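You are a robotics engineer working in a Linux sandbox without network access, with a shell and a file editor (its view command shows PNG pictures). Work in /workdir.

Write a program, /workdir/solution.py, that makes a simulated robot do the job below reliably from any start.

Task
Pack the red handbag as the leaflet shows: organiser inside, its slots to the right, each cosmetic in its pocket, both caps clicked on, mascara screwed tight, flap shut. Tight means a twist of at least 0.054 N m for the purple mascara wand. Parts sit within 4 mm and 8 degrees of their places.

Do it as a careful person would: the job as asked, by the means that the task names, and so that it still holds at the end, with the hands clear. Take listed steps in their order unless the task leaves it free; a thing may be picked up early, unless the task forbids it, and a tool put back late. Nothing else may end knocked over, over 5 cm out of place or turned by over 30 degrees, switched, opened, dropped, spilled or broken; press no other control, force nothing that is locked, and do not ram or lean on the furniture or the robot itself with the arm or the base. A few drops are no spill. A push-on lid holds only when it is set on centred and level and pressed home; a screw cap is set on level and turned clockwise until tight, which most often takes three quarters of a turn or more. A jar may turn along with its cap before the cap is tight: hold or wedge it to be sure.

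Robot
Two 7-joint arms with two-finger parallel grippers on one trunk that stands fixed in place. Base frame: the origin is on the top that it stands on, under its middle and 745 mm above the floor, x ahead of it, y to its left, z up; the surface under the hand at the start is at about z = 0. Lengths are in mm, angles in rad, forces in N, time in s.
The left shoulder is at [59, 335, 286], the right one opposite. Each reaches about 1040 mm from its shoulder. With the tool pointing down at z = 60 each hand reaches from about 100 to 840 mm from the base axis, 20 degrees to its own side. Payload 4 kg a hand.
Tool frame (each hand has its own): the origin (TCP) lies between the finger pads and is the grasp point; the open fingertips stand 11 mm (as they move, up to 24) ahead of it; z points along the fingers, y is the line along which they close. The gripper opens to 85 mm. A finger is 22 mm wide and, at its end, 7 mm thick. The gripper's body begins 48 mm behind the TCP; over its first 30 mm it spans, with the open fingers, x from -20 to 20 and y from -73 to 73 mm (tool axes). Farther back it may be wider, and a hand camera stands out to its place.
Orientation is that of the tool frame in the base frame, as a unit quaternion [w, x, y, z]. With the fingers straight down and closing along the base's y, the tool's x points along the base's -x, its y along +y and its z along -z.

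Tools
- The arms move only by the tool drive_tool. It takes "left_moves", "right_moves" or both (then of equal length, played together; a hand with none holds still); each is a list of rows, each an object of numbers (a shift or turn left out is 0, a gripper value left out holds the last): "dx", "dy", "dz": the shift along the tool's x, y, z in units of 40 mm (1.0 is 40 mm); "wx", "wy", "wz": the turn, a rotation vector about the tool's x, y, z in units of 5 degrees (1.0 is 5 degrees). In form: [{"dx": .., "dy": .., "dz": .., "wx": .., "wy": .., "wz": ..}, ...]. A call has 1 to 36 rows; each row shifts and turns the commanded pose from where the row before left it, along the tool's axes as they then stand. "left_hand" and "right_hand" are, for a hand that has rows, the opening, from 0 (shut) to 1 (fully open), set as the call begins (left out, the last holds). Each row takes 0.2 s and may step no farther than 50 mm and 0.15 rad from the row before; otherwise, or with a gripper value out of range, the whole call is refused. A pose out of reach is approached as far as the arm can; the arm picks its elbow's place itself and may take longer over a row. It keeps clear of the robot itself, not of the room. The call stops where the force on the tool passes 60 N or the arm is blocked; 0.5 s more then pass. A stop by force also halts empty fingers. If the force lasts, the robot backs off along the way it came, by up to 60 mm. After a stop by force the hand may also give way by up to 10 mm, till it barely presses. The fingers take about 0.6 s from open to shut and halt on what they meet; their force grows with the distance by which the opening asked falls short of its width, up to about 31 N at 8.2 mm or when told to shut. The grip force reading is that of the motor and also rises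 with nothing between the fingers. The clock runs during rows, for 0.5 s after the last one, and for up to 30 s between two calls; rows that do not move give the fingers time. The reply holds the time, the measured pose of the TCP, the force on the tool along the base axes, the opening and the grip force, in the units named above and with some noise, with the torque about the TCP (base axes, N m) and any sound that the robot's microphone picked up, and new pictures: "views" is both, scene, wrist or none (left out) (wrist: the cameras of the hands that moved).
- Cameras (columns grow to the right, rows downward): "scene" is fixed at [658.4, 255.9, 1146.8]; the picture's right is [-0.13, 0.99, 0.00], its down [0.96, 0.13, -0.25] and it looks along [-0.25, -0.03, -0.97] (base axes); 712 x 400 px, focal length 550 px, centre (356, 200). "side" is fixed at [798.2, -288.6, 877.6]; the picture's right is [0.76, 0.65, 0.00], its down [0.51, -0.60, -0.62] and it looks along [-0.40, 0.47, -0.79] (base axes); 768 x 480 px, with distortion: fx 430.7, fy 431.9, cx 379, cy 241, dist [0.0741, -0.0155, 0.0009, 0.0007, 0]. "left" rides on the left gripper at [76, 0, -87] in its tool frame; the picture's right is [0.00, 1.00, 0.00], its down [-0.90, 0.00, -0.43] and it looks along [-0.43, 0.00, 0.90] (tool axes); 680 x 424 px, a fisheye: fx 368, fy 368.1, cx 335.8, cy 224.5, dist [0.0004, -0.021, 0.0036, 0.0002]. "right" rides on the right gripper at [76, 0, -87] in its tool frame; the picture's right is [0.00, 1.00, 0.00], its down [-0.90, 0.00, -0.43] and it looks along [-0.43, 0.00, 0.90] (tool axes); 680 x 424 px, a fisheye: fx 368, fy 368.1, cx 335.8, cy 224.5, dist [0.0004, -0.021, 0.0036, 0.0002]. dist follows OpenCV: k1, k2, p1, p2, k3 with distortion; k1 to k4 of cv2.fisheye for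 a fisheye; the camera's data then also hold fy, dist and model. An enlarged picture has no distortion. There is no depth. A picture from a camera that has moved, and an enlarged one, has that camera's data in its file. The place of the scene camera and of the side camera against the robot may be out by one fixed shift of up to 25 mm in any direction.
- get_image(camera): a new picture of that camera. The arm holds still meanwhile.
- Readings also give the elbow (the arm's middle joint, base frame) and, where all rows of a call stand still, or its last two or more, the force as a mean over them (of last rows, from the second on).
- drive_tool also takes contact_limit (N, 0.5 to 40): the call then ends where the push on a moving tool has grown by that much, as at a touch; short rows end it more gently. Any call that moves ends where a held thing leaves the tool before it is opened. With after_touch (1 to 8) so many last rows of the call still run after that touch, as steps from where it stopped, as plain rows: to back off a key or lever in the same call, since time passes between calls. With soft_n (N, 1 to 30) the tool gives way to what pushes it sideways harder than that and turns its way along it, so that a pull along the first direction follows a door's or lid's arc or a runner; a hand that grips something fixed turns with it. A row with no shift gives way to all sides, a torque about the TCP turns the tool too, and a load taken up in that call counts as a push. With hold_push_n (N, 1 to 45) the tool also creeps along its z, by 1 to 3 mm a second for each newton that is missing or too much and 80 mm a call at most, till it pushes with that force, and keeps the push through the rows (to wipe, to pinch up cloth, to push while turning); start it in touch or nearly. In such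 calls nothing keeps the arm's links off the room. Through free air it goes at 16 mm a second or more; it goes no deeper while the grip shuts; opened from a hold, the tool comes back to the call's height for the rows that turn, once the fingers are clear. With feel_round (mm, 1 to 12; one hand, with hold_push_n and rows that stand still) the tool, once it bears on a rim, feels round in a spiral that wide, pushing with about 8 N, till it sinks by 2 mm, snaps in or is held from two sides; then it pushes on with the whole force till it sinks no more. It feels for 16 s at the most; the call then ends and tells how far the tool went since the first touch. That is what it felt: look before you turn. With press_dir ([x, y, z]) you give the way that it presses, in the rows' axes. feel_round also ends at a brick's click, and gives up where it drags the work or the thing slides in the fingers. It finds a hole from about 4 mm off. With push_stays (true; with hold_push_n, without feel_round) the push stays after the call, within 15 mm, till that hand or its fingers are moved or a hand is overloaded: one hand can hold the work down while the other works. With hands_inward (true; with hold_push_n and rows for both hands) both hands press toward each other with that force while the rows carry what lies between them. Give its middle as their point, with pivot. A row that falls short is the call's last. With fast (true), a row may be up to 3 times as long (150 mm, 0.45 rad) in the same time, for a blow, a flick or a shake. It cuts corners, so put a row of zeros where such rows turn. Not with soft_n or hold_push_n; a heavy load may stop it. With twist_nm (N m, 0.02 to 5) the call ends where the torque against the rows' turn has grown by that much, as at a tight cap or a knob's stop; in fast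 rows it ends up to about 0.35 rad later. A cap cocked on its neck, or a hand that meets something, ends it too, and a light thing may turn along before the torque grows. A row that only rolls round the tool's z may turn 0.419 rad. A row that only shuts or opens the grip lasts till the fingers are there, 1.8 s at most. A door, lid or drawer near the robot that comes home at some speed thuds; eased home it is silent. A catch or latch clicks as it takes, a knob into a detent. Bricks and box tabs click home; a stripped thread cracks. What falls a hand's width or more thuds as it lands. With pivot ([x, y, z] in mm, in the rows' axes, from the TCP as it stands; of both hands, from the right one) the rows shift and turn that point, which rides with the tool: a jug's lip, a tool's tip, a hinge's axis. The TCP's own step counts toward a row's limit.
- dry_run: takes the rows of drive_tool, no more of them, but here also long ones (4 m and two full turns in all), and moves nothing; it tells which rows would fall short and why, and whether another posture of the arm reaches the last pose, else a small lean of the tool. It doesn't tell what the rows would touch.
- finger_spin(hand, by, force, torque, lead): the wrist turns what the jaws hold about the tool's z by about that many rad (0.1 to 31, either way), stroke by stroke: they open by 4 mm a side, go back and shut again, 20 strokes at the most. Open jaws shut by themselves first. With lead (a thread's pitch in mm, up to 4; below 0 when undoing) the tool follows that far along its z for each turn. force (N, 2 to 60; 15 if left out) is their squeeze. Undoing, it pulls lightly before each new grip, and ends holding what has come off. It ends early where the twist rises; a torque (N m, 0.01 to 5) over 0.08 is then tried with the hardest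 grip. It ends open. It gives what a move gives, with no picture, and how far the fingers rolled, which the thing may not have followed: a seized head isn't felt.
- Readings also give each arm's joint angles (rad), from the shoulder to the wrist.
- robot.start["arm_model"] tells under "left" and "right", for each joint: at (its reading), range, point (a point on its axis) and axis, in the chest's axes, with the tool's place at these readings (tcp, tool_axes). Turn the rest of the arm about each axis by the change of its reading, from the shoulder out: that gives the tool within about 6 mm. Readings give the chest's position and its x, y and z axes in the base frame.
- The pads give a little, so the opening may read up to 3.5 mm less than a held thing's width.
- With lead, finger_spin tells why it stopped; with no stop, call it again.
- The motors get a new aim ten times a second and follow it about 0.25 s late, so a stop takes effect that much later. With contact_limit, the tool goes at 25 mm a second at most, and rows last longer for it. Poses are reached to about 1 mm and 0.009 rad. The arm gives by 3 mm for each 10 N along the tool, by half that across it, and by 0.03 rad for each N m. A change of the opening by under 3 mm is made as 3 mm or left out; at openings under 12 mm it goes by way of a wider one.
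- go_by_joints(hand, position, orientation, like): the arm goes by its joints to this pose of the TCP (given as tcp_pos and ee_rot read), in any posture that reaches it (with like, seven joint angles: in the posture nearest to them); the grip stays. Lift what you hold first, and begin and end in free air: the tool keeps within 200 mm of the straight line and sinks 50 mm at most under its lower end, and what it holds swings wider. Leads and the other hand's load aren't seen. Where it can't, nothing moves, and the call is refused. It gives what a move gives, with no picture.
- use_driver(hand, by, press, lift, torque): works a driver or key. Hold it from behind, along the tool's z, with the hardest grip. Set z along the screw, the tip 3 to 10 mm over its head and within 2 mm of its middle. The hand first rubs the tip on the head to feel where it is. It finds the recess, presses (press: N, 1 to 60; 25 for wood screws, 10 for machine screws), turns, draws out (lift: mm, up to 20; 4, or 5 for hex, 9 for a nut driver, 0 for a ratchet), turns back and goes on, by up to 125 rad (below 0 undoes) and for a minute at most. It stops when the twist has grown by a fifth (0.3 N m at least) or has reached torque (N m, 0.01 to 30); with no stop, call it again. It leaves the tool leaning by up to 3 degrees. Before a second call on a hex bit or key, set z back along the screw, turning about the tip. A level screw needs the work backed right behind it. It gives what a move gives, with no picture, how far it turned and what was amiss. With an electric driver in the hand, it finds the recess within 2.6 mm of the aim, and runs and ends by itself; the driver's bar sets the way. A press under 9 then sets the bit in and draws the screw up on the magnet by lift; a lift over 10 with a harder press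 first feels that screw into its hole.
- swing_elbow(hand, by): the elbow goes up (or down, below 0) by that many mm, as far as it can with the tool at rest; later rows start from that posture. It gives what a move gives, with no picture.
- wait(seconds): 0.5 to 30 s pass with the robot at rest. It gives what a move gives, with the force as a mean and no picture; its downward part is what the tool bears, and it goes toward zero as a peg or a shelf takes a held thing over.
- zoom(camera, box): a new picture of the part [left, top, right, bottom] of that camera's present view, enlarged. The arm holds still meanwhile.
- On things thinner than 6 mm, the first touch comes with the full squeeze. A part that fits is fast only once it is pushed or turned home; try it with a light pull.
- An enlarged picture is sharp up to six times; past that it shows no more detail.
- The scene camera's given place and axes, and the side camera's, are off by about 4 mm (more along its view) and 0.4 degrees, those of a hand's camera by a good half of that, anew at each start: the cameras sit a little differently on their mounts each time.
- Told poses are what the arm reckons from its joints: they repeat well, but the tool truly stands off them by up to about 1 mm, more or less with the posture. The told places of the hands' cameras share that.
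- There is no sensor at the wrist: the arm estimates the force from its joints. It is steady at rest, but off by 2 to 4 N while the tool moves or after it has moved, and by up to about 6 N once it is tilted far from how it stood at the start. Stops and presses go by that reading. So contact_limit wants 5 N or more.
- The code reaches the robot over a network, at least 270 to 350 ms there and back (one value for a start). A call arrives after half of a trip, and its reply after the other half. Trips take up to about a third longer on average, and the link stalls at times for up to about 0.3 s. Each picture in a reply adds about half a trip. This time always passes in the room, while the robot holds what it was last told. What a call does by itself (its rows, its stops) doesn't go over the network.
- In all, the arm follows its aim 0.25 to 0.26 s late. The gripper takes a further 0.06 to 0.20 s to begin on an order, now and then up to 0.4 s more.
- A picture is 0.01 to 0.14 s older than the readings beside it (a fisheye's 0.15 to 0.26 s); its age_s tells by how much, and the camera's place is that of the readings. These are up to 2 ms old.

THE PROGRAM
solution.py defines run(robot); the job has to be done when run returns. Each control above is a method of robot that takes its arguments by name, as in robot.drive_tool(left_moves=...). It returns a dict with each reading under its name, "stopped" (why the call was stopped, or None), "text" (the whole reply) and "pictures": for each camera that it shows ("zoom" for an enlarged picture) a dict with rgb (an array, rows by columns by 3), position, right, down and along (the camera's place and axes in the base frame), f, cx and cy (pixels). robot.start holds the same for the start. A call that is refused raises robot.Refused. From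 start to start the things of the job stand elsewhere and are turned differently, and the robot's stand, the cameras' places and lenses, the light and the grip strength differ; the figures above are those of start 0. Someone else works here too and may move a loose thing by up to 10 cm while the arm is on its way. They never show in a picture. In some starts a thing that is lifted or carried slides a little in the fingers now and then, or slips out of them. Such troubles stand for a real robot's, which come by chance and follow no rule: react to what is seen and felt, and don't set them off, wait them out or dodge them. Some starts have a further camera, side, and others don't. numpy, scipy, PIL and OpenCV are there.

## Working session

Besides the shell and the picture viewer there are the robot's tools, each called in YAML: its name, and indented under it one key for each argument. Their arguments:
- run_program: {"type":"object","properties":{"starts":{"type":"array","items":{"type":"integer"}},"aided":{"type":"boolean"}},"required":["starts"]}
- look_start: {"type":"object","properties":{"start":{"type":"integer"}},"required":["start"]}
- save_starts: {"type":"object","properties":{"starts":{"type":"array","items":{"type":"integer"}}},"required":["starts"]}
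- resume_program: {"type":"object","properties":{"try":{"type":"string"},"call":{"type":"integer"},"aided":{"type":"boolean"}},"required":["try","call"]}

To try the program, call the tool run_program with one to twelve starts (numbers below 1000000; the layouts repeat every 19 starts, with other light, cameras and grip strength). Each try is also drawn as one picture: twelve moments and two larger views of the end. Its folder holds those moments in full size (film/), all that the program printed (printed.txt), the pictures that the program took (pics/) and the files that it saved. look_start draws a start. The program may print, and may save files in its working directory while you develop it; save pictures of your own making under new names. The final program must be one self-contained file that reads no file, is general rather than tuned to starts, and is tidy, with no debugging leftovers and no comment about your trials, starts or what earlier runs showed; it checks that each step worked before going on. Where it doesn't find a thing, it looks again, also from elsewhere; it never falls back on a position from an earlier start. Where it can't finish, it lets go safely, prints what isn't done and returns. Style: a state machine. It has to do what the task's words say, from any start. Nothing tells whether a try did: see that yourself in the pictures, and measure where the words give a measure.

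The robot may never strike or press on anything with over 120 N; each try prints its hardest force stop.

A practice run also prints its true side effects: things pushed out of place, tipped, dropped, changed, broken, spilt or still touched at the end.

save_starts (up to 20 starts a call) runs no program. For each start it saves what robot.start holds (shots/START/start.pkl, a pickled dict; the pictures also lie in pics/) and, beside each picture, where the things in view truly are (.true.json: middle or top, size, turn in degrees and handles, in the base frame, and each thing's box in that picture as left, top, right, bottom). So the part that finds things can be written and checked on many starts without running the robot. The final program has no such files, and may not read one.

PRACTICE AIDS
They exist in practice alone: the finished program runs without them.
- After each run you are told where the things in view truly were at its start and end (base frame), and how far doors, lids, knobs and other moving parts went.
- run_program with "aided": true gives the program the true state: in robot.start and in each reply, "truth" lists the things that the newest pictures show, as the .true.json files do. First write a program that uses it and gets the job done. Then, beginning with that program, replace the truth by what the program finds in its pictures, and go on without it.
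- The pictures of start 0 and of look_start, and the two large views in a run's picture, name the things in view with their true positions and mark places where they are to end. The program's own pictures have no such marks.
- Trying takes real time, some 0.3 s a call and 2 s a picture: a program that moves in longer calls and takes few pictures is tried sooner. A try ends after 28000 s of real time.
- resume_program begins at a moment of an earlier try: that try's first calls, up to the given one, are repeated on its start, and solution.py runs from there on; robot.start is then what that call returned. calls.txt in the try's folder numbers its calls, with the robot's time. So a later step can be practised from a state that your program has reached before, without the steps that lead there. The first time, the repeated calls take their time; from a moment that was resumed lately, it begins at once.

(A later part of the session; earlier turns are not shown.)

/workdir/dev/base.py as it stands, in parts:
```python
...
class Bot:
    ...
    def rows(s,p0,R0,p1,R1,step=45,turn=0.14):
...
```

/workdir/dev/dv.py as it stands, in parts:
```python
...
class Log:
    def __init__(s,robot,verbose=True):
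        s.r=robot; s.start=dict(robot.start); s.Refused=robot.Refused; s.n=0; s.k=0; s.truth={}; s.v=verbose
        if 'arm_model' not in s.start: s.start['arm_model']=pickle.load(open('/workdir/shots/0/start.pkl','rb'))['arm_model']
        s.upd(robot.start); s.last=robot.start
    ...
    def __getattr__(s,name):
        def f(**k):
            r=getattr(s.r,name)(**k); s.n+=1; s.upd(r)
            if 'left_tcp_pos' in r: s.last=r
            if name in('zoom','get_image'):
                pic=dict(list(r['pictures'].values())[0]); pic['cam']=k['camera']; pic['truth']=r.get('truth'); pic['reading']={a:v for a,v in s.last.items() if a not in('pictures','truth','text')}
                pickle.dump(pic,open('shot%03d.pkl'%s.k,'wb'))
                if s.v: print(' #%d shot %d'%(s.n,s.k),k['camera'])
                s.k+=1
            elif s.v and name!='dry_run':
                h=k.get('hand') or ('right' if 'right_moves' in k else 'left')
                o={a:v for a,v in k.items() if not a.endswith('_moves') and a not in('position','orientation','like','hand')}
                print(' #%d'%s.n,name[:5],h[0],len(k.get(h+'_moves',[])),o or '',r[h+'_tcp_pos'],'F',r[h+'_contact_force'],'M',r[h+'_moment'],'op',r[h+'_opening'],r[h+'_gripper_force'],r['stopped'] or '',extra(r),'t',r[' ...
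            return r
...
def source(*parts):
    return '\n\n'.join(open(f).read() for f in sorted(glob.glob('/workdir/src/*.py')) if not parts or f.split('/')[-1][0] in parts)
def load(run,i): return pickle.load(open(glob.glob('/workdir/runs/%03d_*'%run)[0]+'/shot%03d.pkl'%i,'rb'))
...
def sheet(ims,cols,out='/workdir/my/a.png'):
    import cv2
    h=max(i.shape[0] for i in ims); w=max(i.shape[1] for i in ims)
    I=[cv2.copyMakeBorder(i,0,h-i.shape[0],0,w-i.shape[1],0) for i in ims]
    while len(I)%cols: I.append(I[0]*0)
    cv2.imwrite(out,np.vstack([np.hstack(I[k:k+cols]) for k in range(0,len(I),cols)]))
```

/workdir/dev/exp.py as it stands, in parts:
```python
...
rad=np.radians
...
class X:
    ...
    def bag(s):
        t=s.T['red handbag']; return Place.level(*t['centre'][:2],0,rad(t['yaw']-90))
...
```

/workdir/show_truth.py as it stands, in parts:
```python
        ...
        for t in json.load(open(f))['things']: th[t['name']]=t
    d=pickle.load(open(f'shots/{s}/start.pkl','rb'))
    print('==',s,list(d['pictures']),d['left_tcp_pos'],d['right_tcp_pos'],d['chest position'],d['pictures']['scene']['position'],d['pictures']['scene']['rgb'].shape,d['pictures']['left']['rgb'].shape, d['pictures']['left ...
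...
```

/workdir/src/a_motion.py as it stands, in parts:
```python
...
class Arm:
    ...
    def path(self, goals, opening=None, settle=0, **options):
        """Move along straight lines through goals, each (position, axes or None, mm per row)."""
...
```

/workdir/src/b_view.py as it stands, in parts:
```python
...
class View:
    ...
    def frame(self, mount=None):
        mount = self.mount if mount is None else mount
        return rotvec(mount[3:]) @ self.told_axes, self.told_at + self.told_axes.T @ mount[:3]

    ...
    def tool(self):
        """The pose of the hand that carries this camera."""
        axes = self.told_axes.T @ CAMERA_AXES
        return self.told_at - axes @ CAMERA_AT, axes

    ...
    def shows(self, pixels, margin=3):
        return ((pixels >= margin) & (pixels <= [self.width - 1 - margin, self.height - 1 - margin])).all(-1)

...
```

```bash
cd /workdir; python3 - <<'E'
import pickle,cv2,numpy as np,sys
sys.path.insert(0,'dev')
from dv import *
ims=[]
for s in range(19):
    d=pickle.load(open(f'shots/{s}/start.pkl','rb'))
    im=d['pictures']['scene']['rgb'][...,::-1].copy(); im=cv2.resize(im,(498,280),interpolation=cv2.INTER_AREA)
    cv2.putText(im,str(s),(5,20),0,0.7,(0,255,255),2); ims.append(im)
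sheet(ims,4)
d=pickle.load(open('shots/0/start.pkl','rb'))
print({k:(v if k!='rgb' else v.shape) for k,v in d['pictures']['scene'].items()})
print(d['text'][:3000])
z=load(10,0); print({k:(v if k not in('rgb','truth','reading') else getattr(v,'shape',0)) for k,v in z.items()})
E
```

```text
{'position': array([ 658.4,  255.9, 1146.8]), 'right': array([-0.13,  0.99,  0.  ]), 'down': array([ 0.96,  0.13, -0.25]), 'along': array([-0.25, -0.03, -0.97]), 'f': 549.5, 'cx': 356.0, 'cy': 200.0, 'age_s': 0.069, 'rgb': (400, 712, 3)}
t: 0.0
left_tcp_pos: [432.6, 570.2, 309.4]
left_ee_rot: [0.0, 0.001, 1.0, 0.0]
left_contact_force: [0.0, 0.0, 0.0]
left_moment: [0.0, 0.0, 0.0]
left_opening: 85.2
left_gripper_force: 0.0
left_joint angles: [-0.244, 0.34, 0.475, 1.464, -0.155, 1.374, -2.414]
left_elbow: [198.2, 370.0, 681.1]
right_tcp_pos: [375.7, 12.3, 324.1]
right_ee_rot: [0.0, 0.001, 1.0, 0.0]
right_contact_force: [0.0, 0.0, 0.0]
right_moment: [0.0, 0.0, 0.0]
right_opening: 85.2
right_gripper_force: 0.1
right_joint angles: [0.822, 0.377, 0.0, 1.333, 0.0, 1.433, 2.318]
right_elbow: [169.0, -219.9, 676.9]
chest position: [0.0, -0.1, 285.8]
chest axes: [[1.0, -0.0004, 0.0], [0.0004, 1.0, 0.0], [0.0, 0.0, 1.0]]
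{'position': array([275.4,  31. , 316.7]), 'right': array([ 0., -1.,  0.]), 'down': array([-0.9 , -0.  ,  0.43]), 'along': array([-0.43, -0.  , -0.9 ]), 'f': 627.2, 'cx': 339.4, 'cy': 552.6, 'age_s': 0.227, 'rgb': (680, 680, 3), 'cam': 'left', 'truth': 0, 'reading': 0}
```

View /workdir/my/a.png

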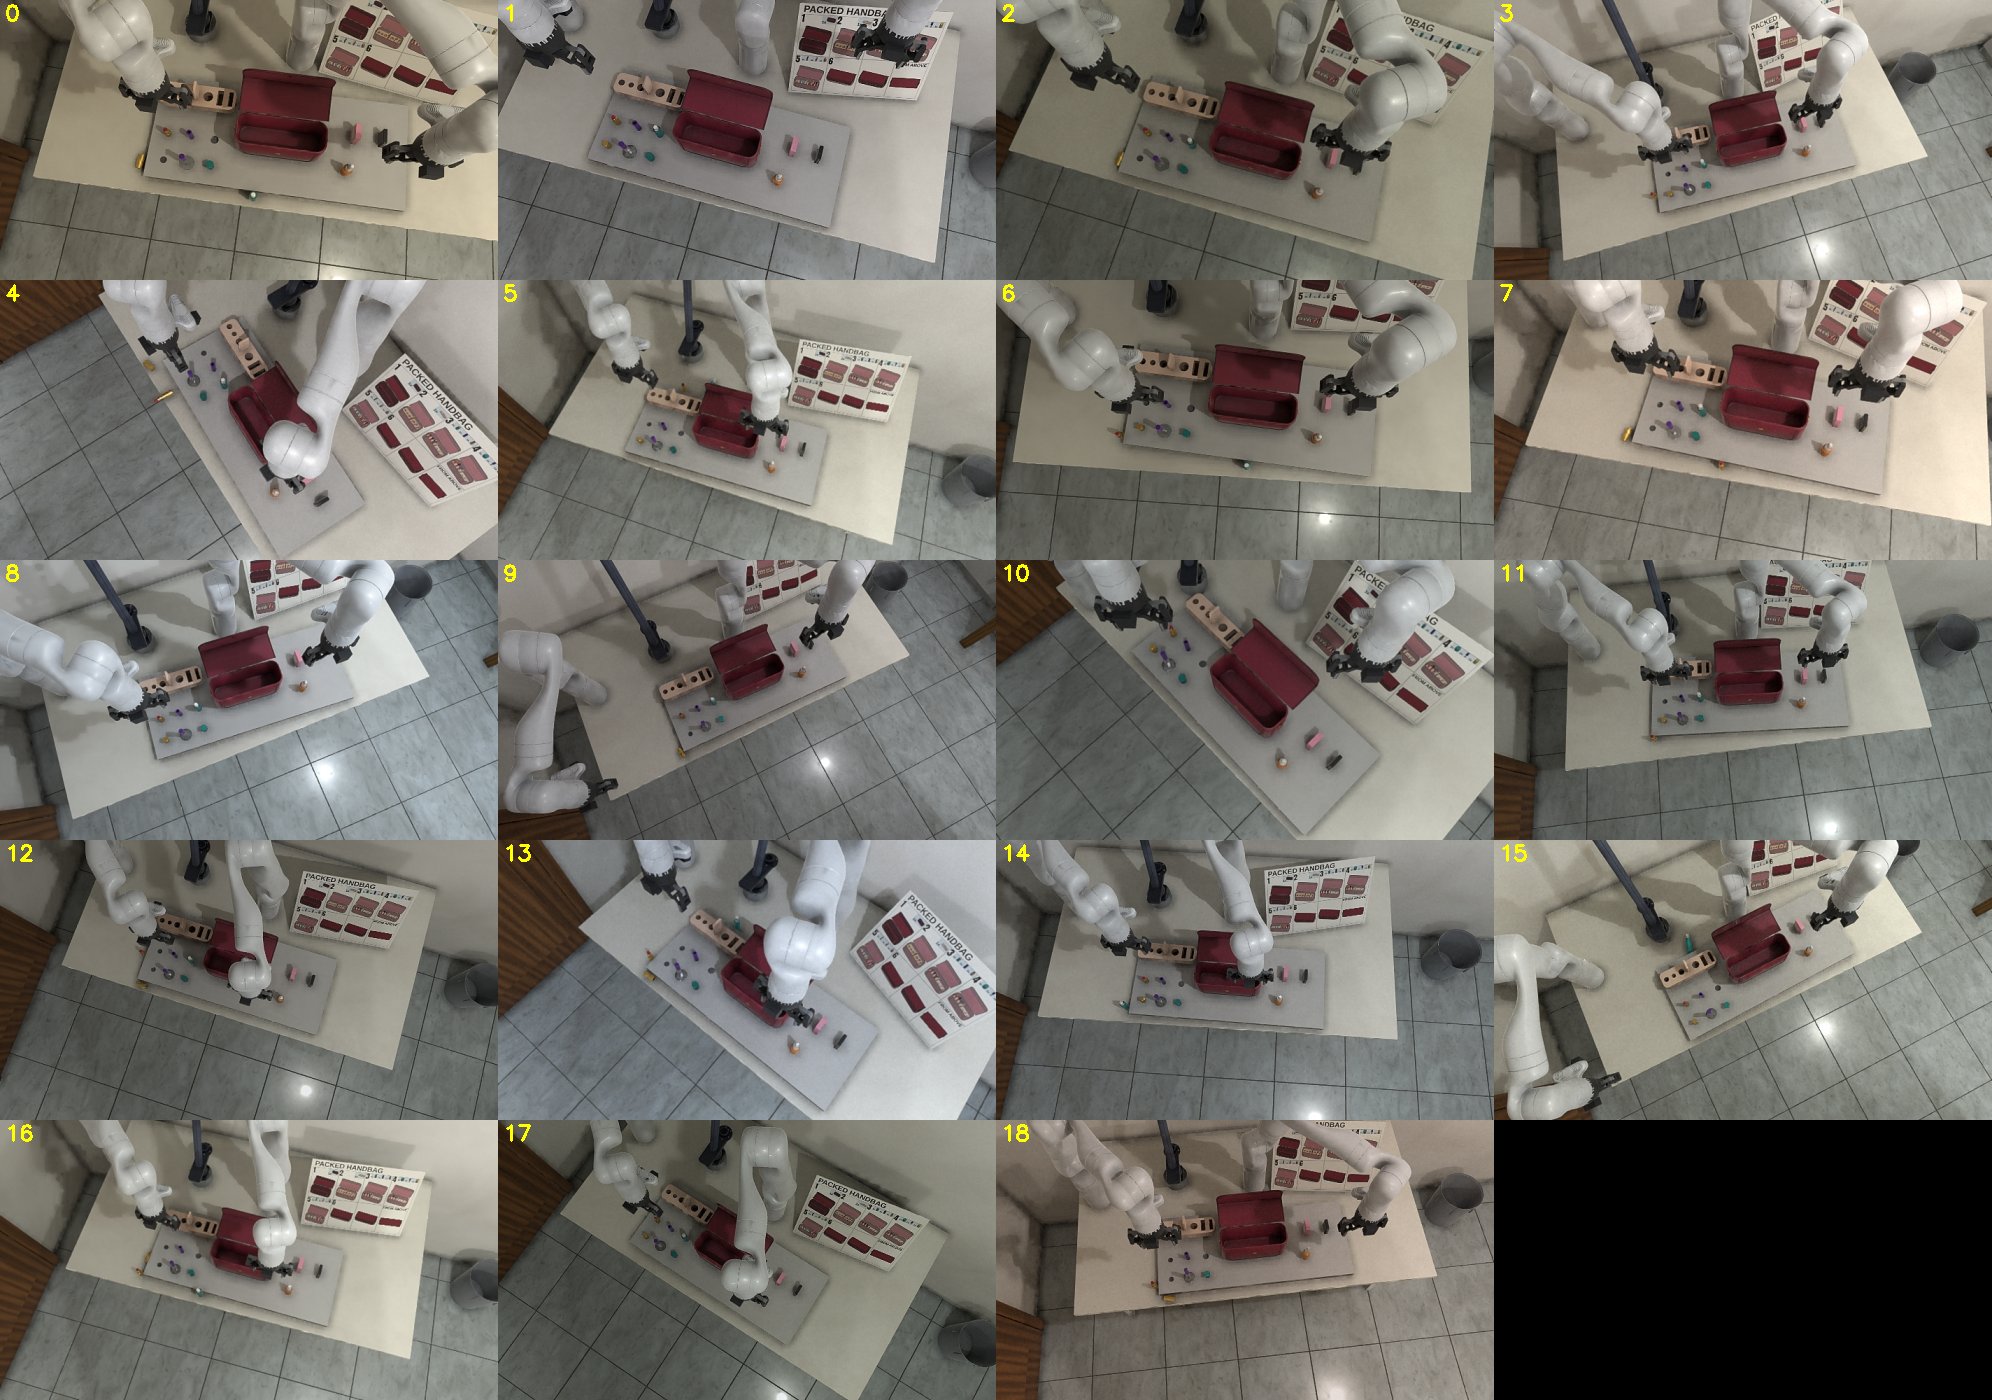

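```bash
cd /workdir; mkdir -p old; cp -r src old/src1; cp dev/exp.py old/exp1.py
cat > src/a_motion.py <<'E'
"""Packs the handbag as its leaflet shows. Lengths are in mm, angles in rad, forces in N."""
import cv2
import numpy as np
from scipy.optimize import least_squares
from scipy.spatial.transform import Rotation

UP = np.array([0.0, 0.0, 1.0])
QUARTER = np.pi / 2


class Trouble(Exception):
    """A step did not work; the state machine decides whether to try it again."""


# ---------------------------------------------------------------- geometry

def rotvec(v):
    return cv2.Rodrigues(np.asarray(v, float))[0]


def unrot(matrix):
    return Rotation.from_matrix(matrix).as_rotvec()


def about_z(angle):
    c, s = np.cos(angle), np.sin(angle)
    return np.array([[c, -s, 0.0], [s, c, 0.0], [0.0, 0.0, 1.0]])


def wrap(angle):
    return (angle + np.pi) % (2 * np.pi) - np.pi


def unit(v):
    v = np.asarray(v, float)
    return v / (np.linalg.norm(v, axis=-1, keepdims=True) + 1e-12)


def at_height(p, z):
    return np.array([p[0], p[1], z], float)


def heading(angle):
    return np.array([np.cos(angle), np.sin(angle), 0.0])


def bearing(v):
    return float(np.arctan2(v[1], v[0]))


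def apart(p, q):
    return float(np.hypot(p[0] - q[0], p[1] - q[1]))


class Place:
    """Where a thing or a hand is: its origin and its axes."""

    def __init__(self, origin, axes=np.eye(3)):
        self.origin, self.axes = np.array(origin, float), np.array(axes, float)

    @classmethod
    def level(cls, p, yaw):
        return cls(p, about_z(yaw))

    @classmethod
    def hand(cls, p, psi, lean=0.0):
        """Fingers down, camera on the side psi; a positive lean swings the fingertips toward the camera."""
        return cls(p, about_z(psi) @ np.diag([1.0, -1.0, -1.0]) @ rotvec([0.0, lean, 0.0]))

    @property
    def yaw(self):
        return bearing(self.axes[:, 0])

    @property
    def psi(self):
        return bearing([-self.axes[1, 1], self.axes[0, 1]])

    @property
    def axis(self):
        return self.axes[:, 2]

    def out(self, q):
        return np.asarray(q, float) @ self.axes.T + self.origin

    def within(self, p):
        return (np.asarray(p, float) - self.origin) @ self.axes

    def shifted(self, by):
        return Place(self.origin + by, self.axes)

    def raised_to(self, z):
        return Place(at_height(self.origin, z), self.axes)

    def nudged(self, change):
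        """Shifted, and turned about its origin, by amounts along its own axes."""
        return Place(self.out(change[:3]), self.axes @ rotvec(change[3:]))

    def __matmul__(self, inner):
        return Place(self.out(inner.origin), self.axes @ inner.axes)

    def inverse(self):
        return Place(self.within(np.zeros(3)), self.axes.T)


def tip_reach(opening):
    """How far the fingertips stand ahead of the TCP at this opening."""
    return float(np.interp(opening, [0, 20, 40, 60, 85], [24.2, 23.8, 22.0, 18.6, 11.0]))


# ---------------------------------------------------------------- arms

class Arm:
    """One arm, moved to poses in the base frame."""

    def __init__(self, robot, side):
        self.robot, self.side = robot, side
        self.reading = robot.start
        model = robot.start["arm_model"][side]
        chest = np.array(robot.start["chest position"], float)
        self.zero = np.array(model["at"])
        self.limits = np.array(model["range"])
        self.points = np.array(model["point"]) + chest
        self.axes = unit(model["axis"])
        self.tool = Place(np.array(model["tcp"]) + chest, np.array(model["tool_axes"]).T)
        self.shoulder = self.points[1]
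        self.sign = 1.0 if side == "right" else -1.0

    def read(self, name):
        return self.reading[f"{self.side}_{name}"]

    @property
    def pose(self):
        w, x, y, z = self.read("ee_rot")
        return Place(self.read("tcp_pos"), Rotation.from_quat([x, y, z, w]).as_matrix())

    @property
    def opening(self):
        return self.read("opening")

    @property
    def lift(self):
        """The upward force on the tool."""
        return self.read("contact_force")[2]

    def heard(self, *sounds):
        lines = [line for line in self.reading["text"].splitlines() if "heard" in line]
        return any(sound in line for sound in sounds for line in lines)

    def call(self, name, **arguments):
        try:
            self.reading = getattr(self.robot, name)(**arguments)
        except self.robot.Refused as refusal:
            raise Trouble(f"{name} was refused: {refusal}") from refusal

    def forward(self, joints):
        turn, shift = np.eye(3), np.zeros(3)
        for point, axis, angle in zip(self.points, self.axes, joints - self.zero):
            step = rotvec(axis * angle)
            shift = shift + turn @ (point - step @ point)
            turn = turn @ step
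        return Place(shift, turn) @ self.tool

    def radial(self, p):
        return bearing(p - self.shoulder)

    def twist(self, pose):
        """The wrist's roll at this pose: zero with the camera facing away from the shoulder."""
        return wrap(pose.psi - self.radial(pose.origin))

    def posture(self, pose):
        """Joint angles with the elbow up for this pose, and by how much they miss it."""
        low, high = self.limits[:, 0] + 0.1, self.limits[:, 1] - 0.1
        wrist = pose.out([0, 0, -300])
        seed = [self.sign * self.radial(wrist), 0.5, 0, 1.7, 0, 0.9, self.sign * wrap(pose.psi - self.radial(wrist))]
        seed = np.clip(seed, low + 1e-3, high - 1e-3)
        weights = np.array([0.1, 0.1, 1.0, 0.1, 0.2, 0.1, 0.05])

        def miss(joints):
            got = self.forward(joints)
            return np.r_[got.origin - pose.origin, 300 * unrot(got.axes @ pose.axes.T), weights * (joints - seed)]

        fit = least_squares(miss, seed, bounds=(low, high), max_nfev=30)
        return fit.x, float(np.linalg.norm(fit.fun[:6]))

    def reaches(self, pose):
        wrist = np.linalg.norm(pose.out([0, 0, -300]) - self.shoulder)
        return abs(self.twist(pose)) < 2.7 and 270 < wrist < 715 and self.posture(pose)[1] < 1.0

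    def jump(self, pose):
        """Go by the joints, through free air, into the elbow-up posture."""
        x, y, z, w = Rotation.from_matrix(pose.axes).as_quat()
        self.call("go_by_joints", hand=self.side, position=pose.origin.tolist(), orientation=[w, x, y, z],
                  like=self.posture(pose)[0].tolist())

    def between(self, start, goal, step):
        """Poses along the straight line, turning the way round that keeps the wrist off its stops."""
        yaw = self.twist(goal) - self.twist(start) + wrap(self.radial(goal.origin) - self.radial(start.origin))
        rest = unrot((about_z(yaw) @ start.axes).T @ goal.axes)
        shift = goal.origin - start.origin
        turns = (abs(yaw) + np.linalg.norm(rest)) / min(0.145, 0.012 * step + 0.02)
        count = max(1, int(np.ceil(max(np.linalg.norm(shift) / step, turns))))
        return [Place(start.origin + share * shift, about_z(share * yaw) @ start.axes @ rotvec(share * rest))
                for share in np.arange(1, count + 1) / count]

    def drive(self, rows, opening=None, **options):
        """Play rows of (shift, turn) in the tool's axes; tell whether none was stopped."""
        moves = [dict(zip(("dx", "dy", "dz", "wx", "wy", "wz"), (np.array(row) / ([40] * 3 + [np.radians(5)] * 3)).tolist()))
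                 for row in rows]
        if opening is not None:
            options[f"{self.side}_hand"] = float(np.clip(opening / 85.0, 0.0, 1.0))
        for first in range(0, len(moves), 36):
            self.call("drive_tool", **{f"{self.side}_moves": moves[first:first + 36]}, **options)
            if self.reading["stopped"]:
                return False
        return True

    def follow(self, poses, rest=1, **options):
        """Pass through these poses, a row each, and stand still for some more rows."""
        steps = [a.inverse() @ b for a, b in zip([self.pose] + poses, poses)]
        return self.drive([np.r_[s.origin, unrot(s.axes)] for s in steps] + [np.zeros(6)] * rest, **options)

    def go(self, *goals, step=45.0, **options):
        """Move along straight lines through the goals; tell whether the last was reached."""
        poses = [self.pose]
        for goal in goals:
            poses += [poses[-1]] * (len(poses) > 1) + self.between(poses[-1], goal, step)
        return self.follow(poses[1:], **options) and self.off(goals[-1]) < 8.0

    def off(self, goal):
        """How far the hand is from the goal, counting 100 mm for each rad."""
        miss = goal.inverse() @ self.pose
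        return float(np.linalg.norm(np.r_[miss.origin, 100 * unrot(miss.axes)]))

    def settle(self, goal, within=0.6, **options):
        """Take up what a move left over."""
        for _ in range(3):
            if self.off(goal) < within or not self.go(goal, step=10.0, **options):
                break

    def grip(self, opening):
        """Set the jaws and give the opening they came to."""
        self.drive([np.zeros(6)], opening)
        return self.opening
E
cat > solution.py <<'E'
import sys; sys.path.insert(0,'/workdir/dev')
from dv import *
exec(source('a'))
def run(robot):
    robot=Log(robot); L=Arm(robot,'left'); R=Arm(robot,'right'); T=robot.truth
    t=T['red handbag']; bag=Place.level([*t['centre'][:2],0],np.radians(t['yaw']-90))
    R.jump(Place.hand([300,-420,380],-0.3))
    L.jump(Place.hand(bag.out([-10,60,400]),bag.yaw,0.3)); robot.get_image(camera='left')
    g=Place.hand(bag.out([30,-290,300]),bag.yaw,0.3); L.go(g); print('off',L.off(g)); robot.get_image(camera='left')
    g=Place.hand(bag.out([-60,-200,330]),bag.yaw-QUARTER,0.45); print(L.reaches(g)); L.go(g); print('off',L.off(g)); robot.get_image(camera='left')
    L.settle(g); print('off',L.off(g))
    if any(bag.within(T[n]['centre'])[0]<-165 for n in T if n.startswith(('gold','teal'))) or len([n for n in T if n.startswith(('gold','teal'))])<4:
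        L.jump(Place.hand([420,560,400],0.5))
        p=bag.out([-200,-160,330]); g=Place.hand(p,R.radial(p),0.45); print(R.reaches(g)); R.jump(g); robot.get_image(camera='right')
    pickle.dump(T,open('truth.pkl','wb'))
E
```

```text
(no output)
```

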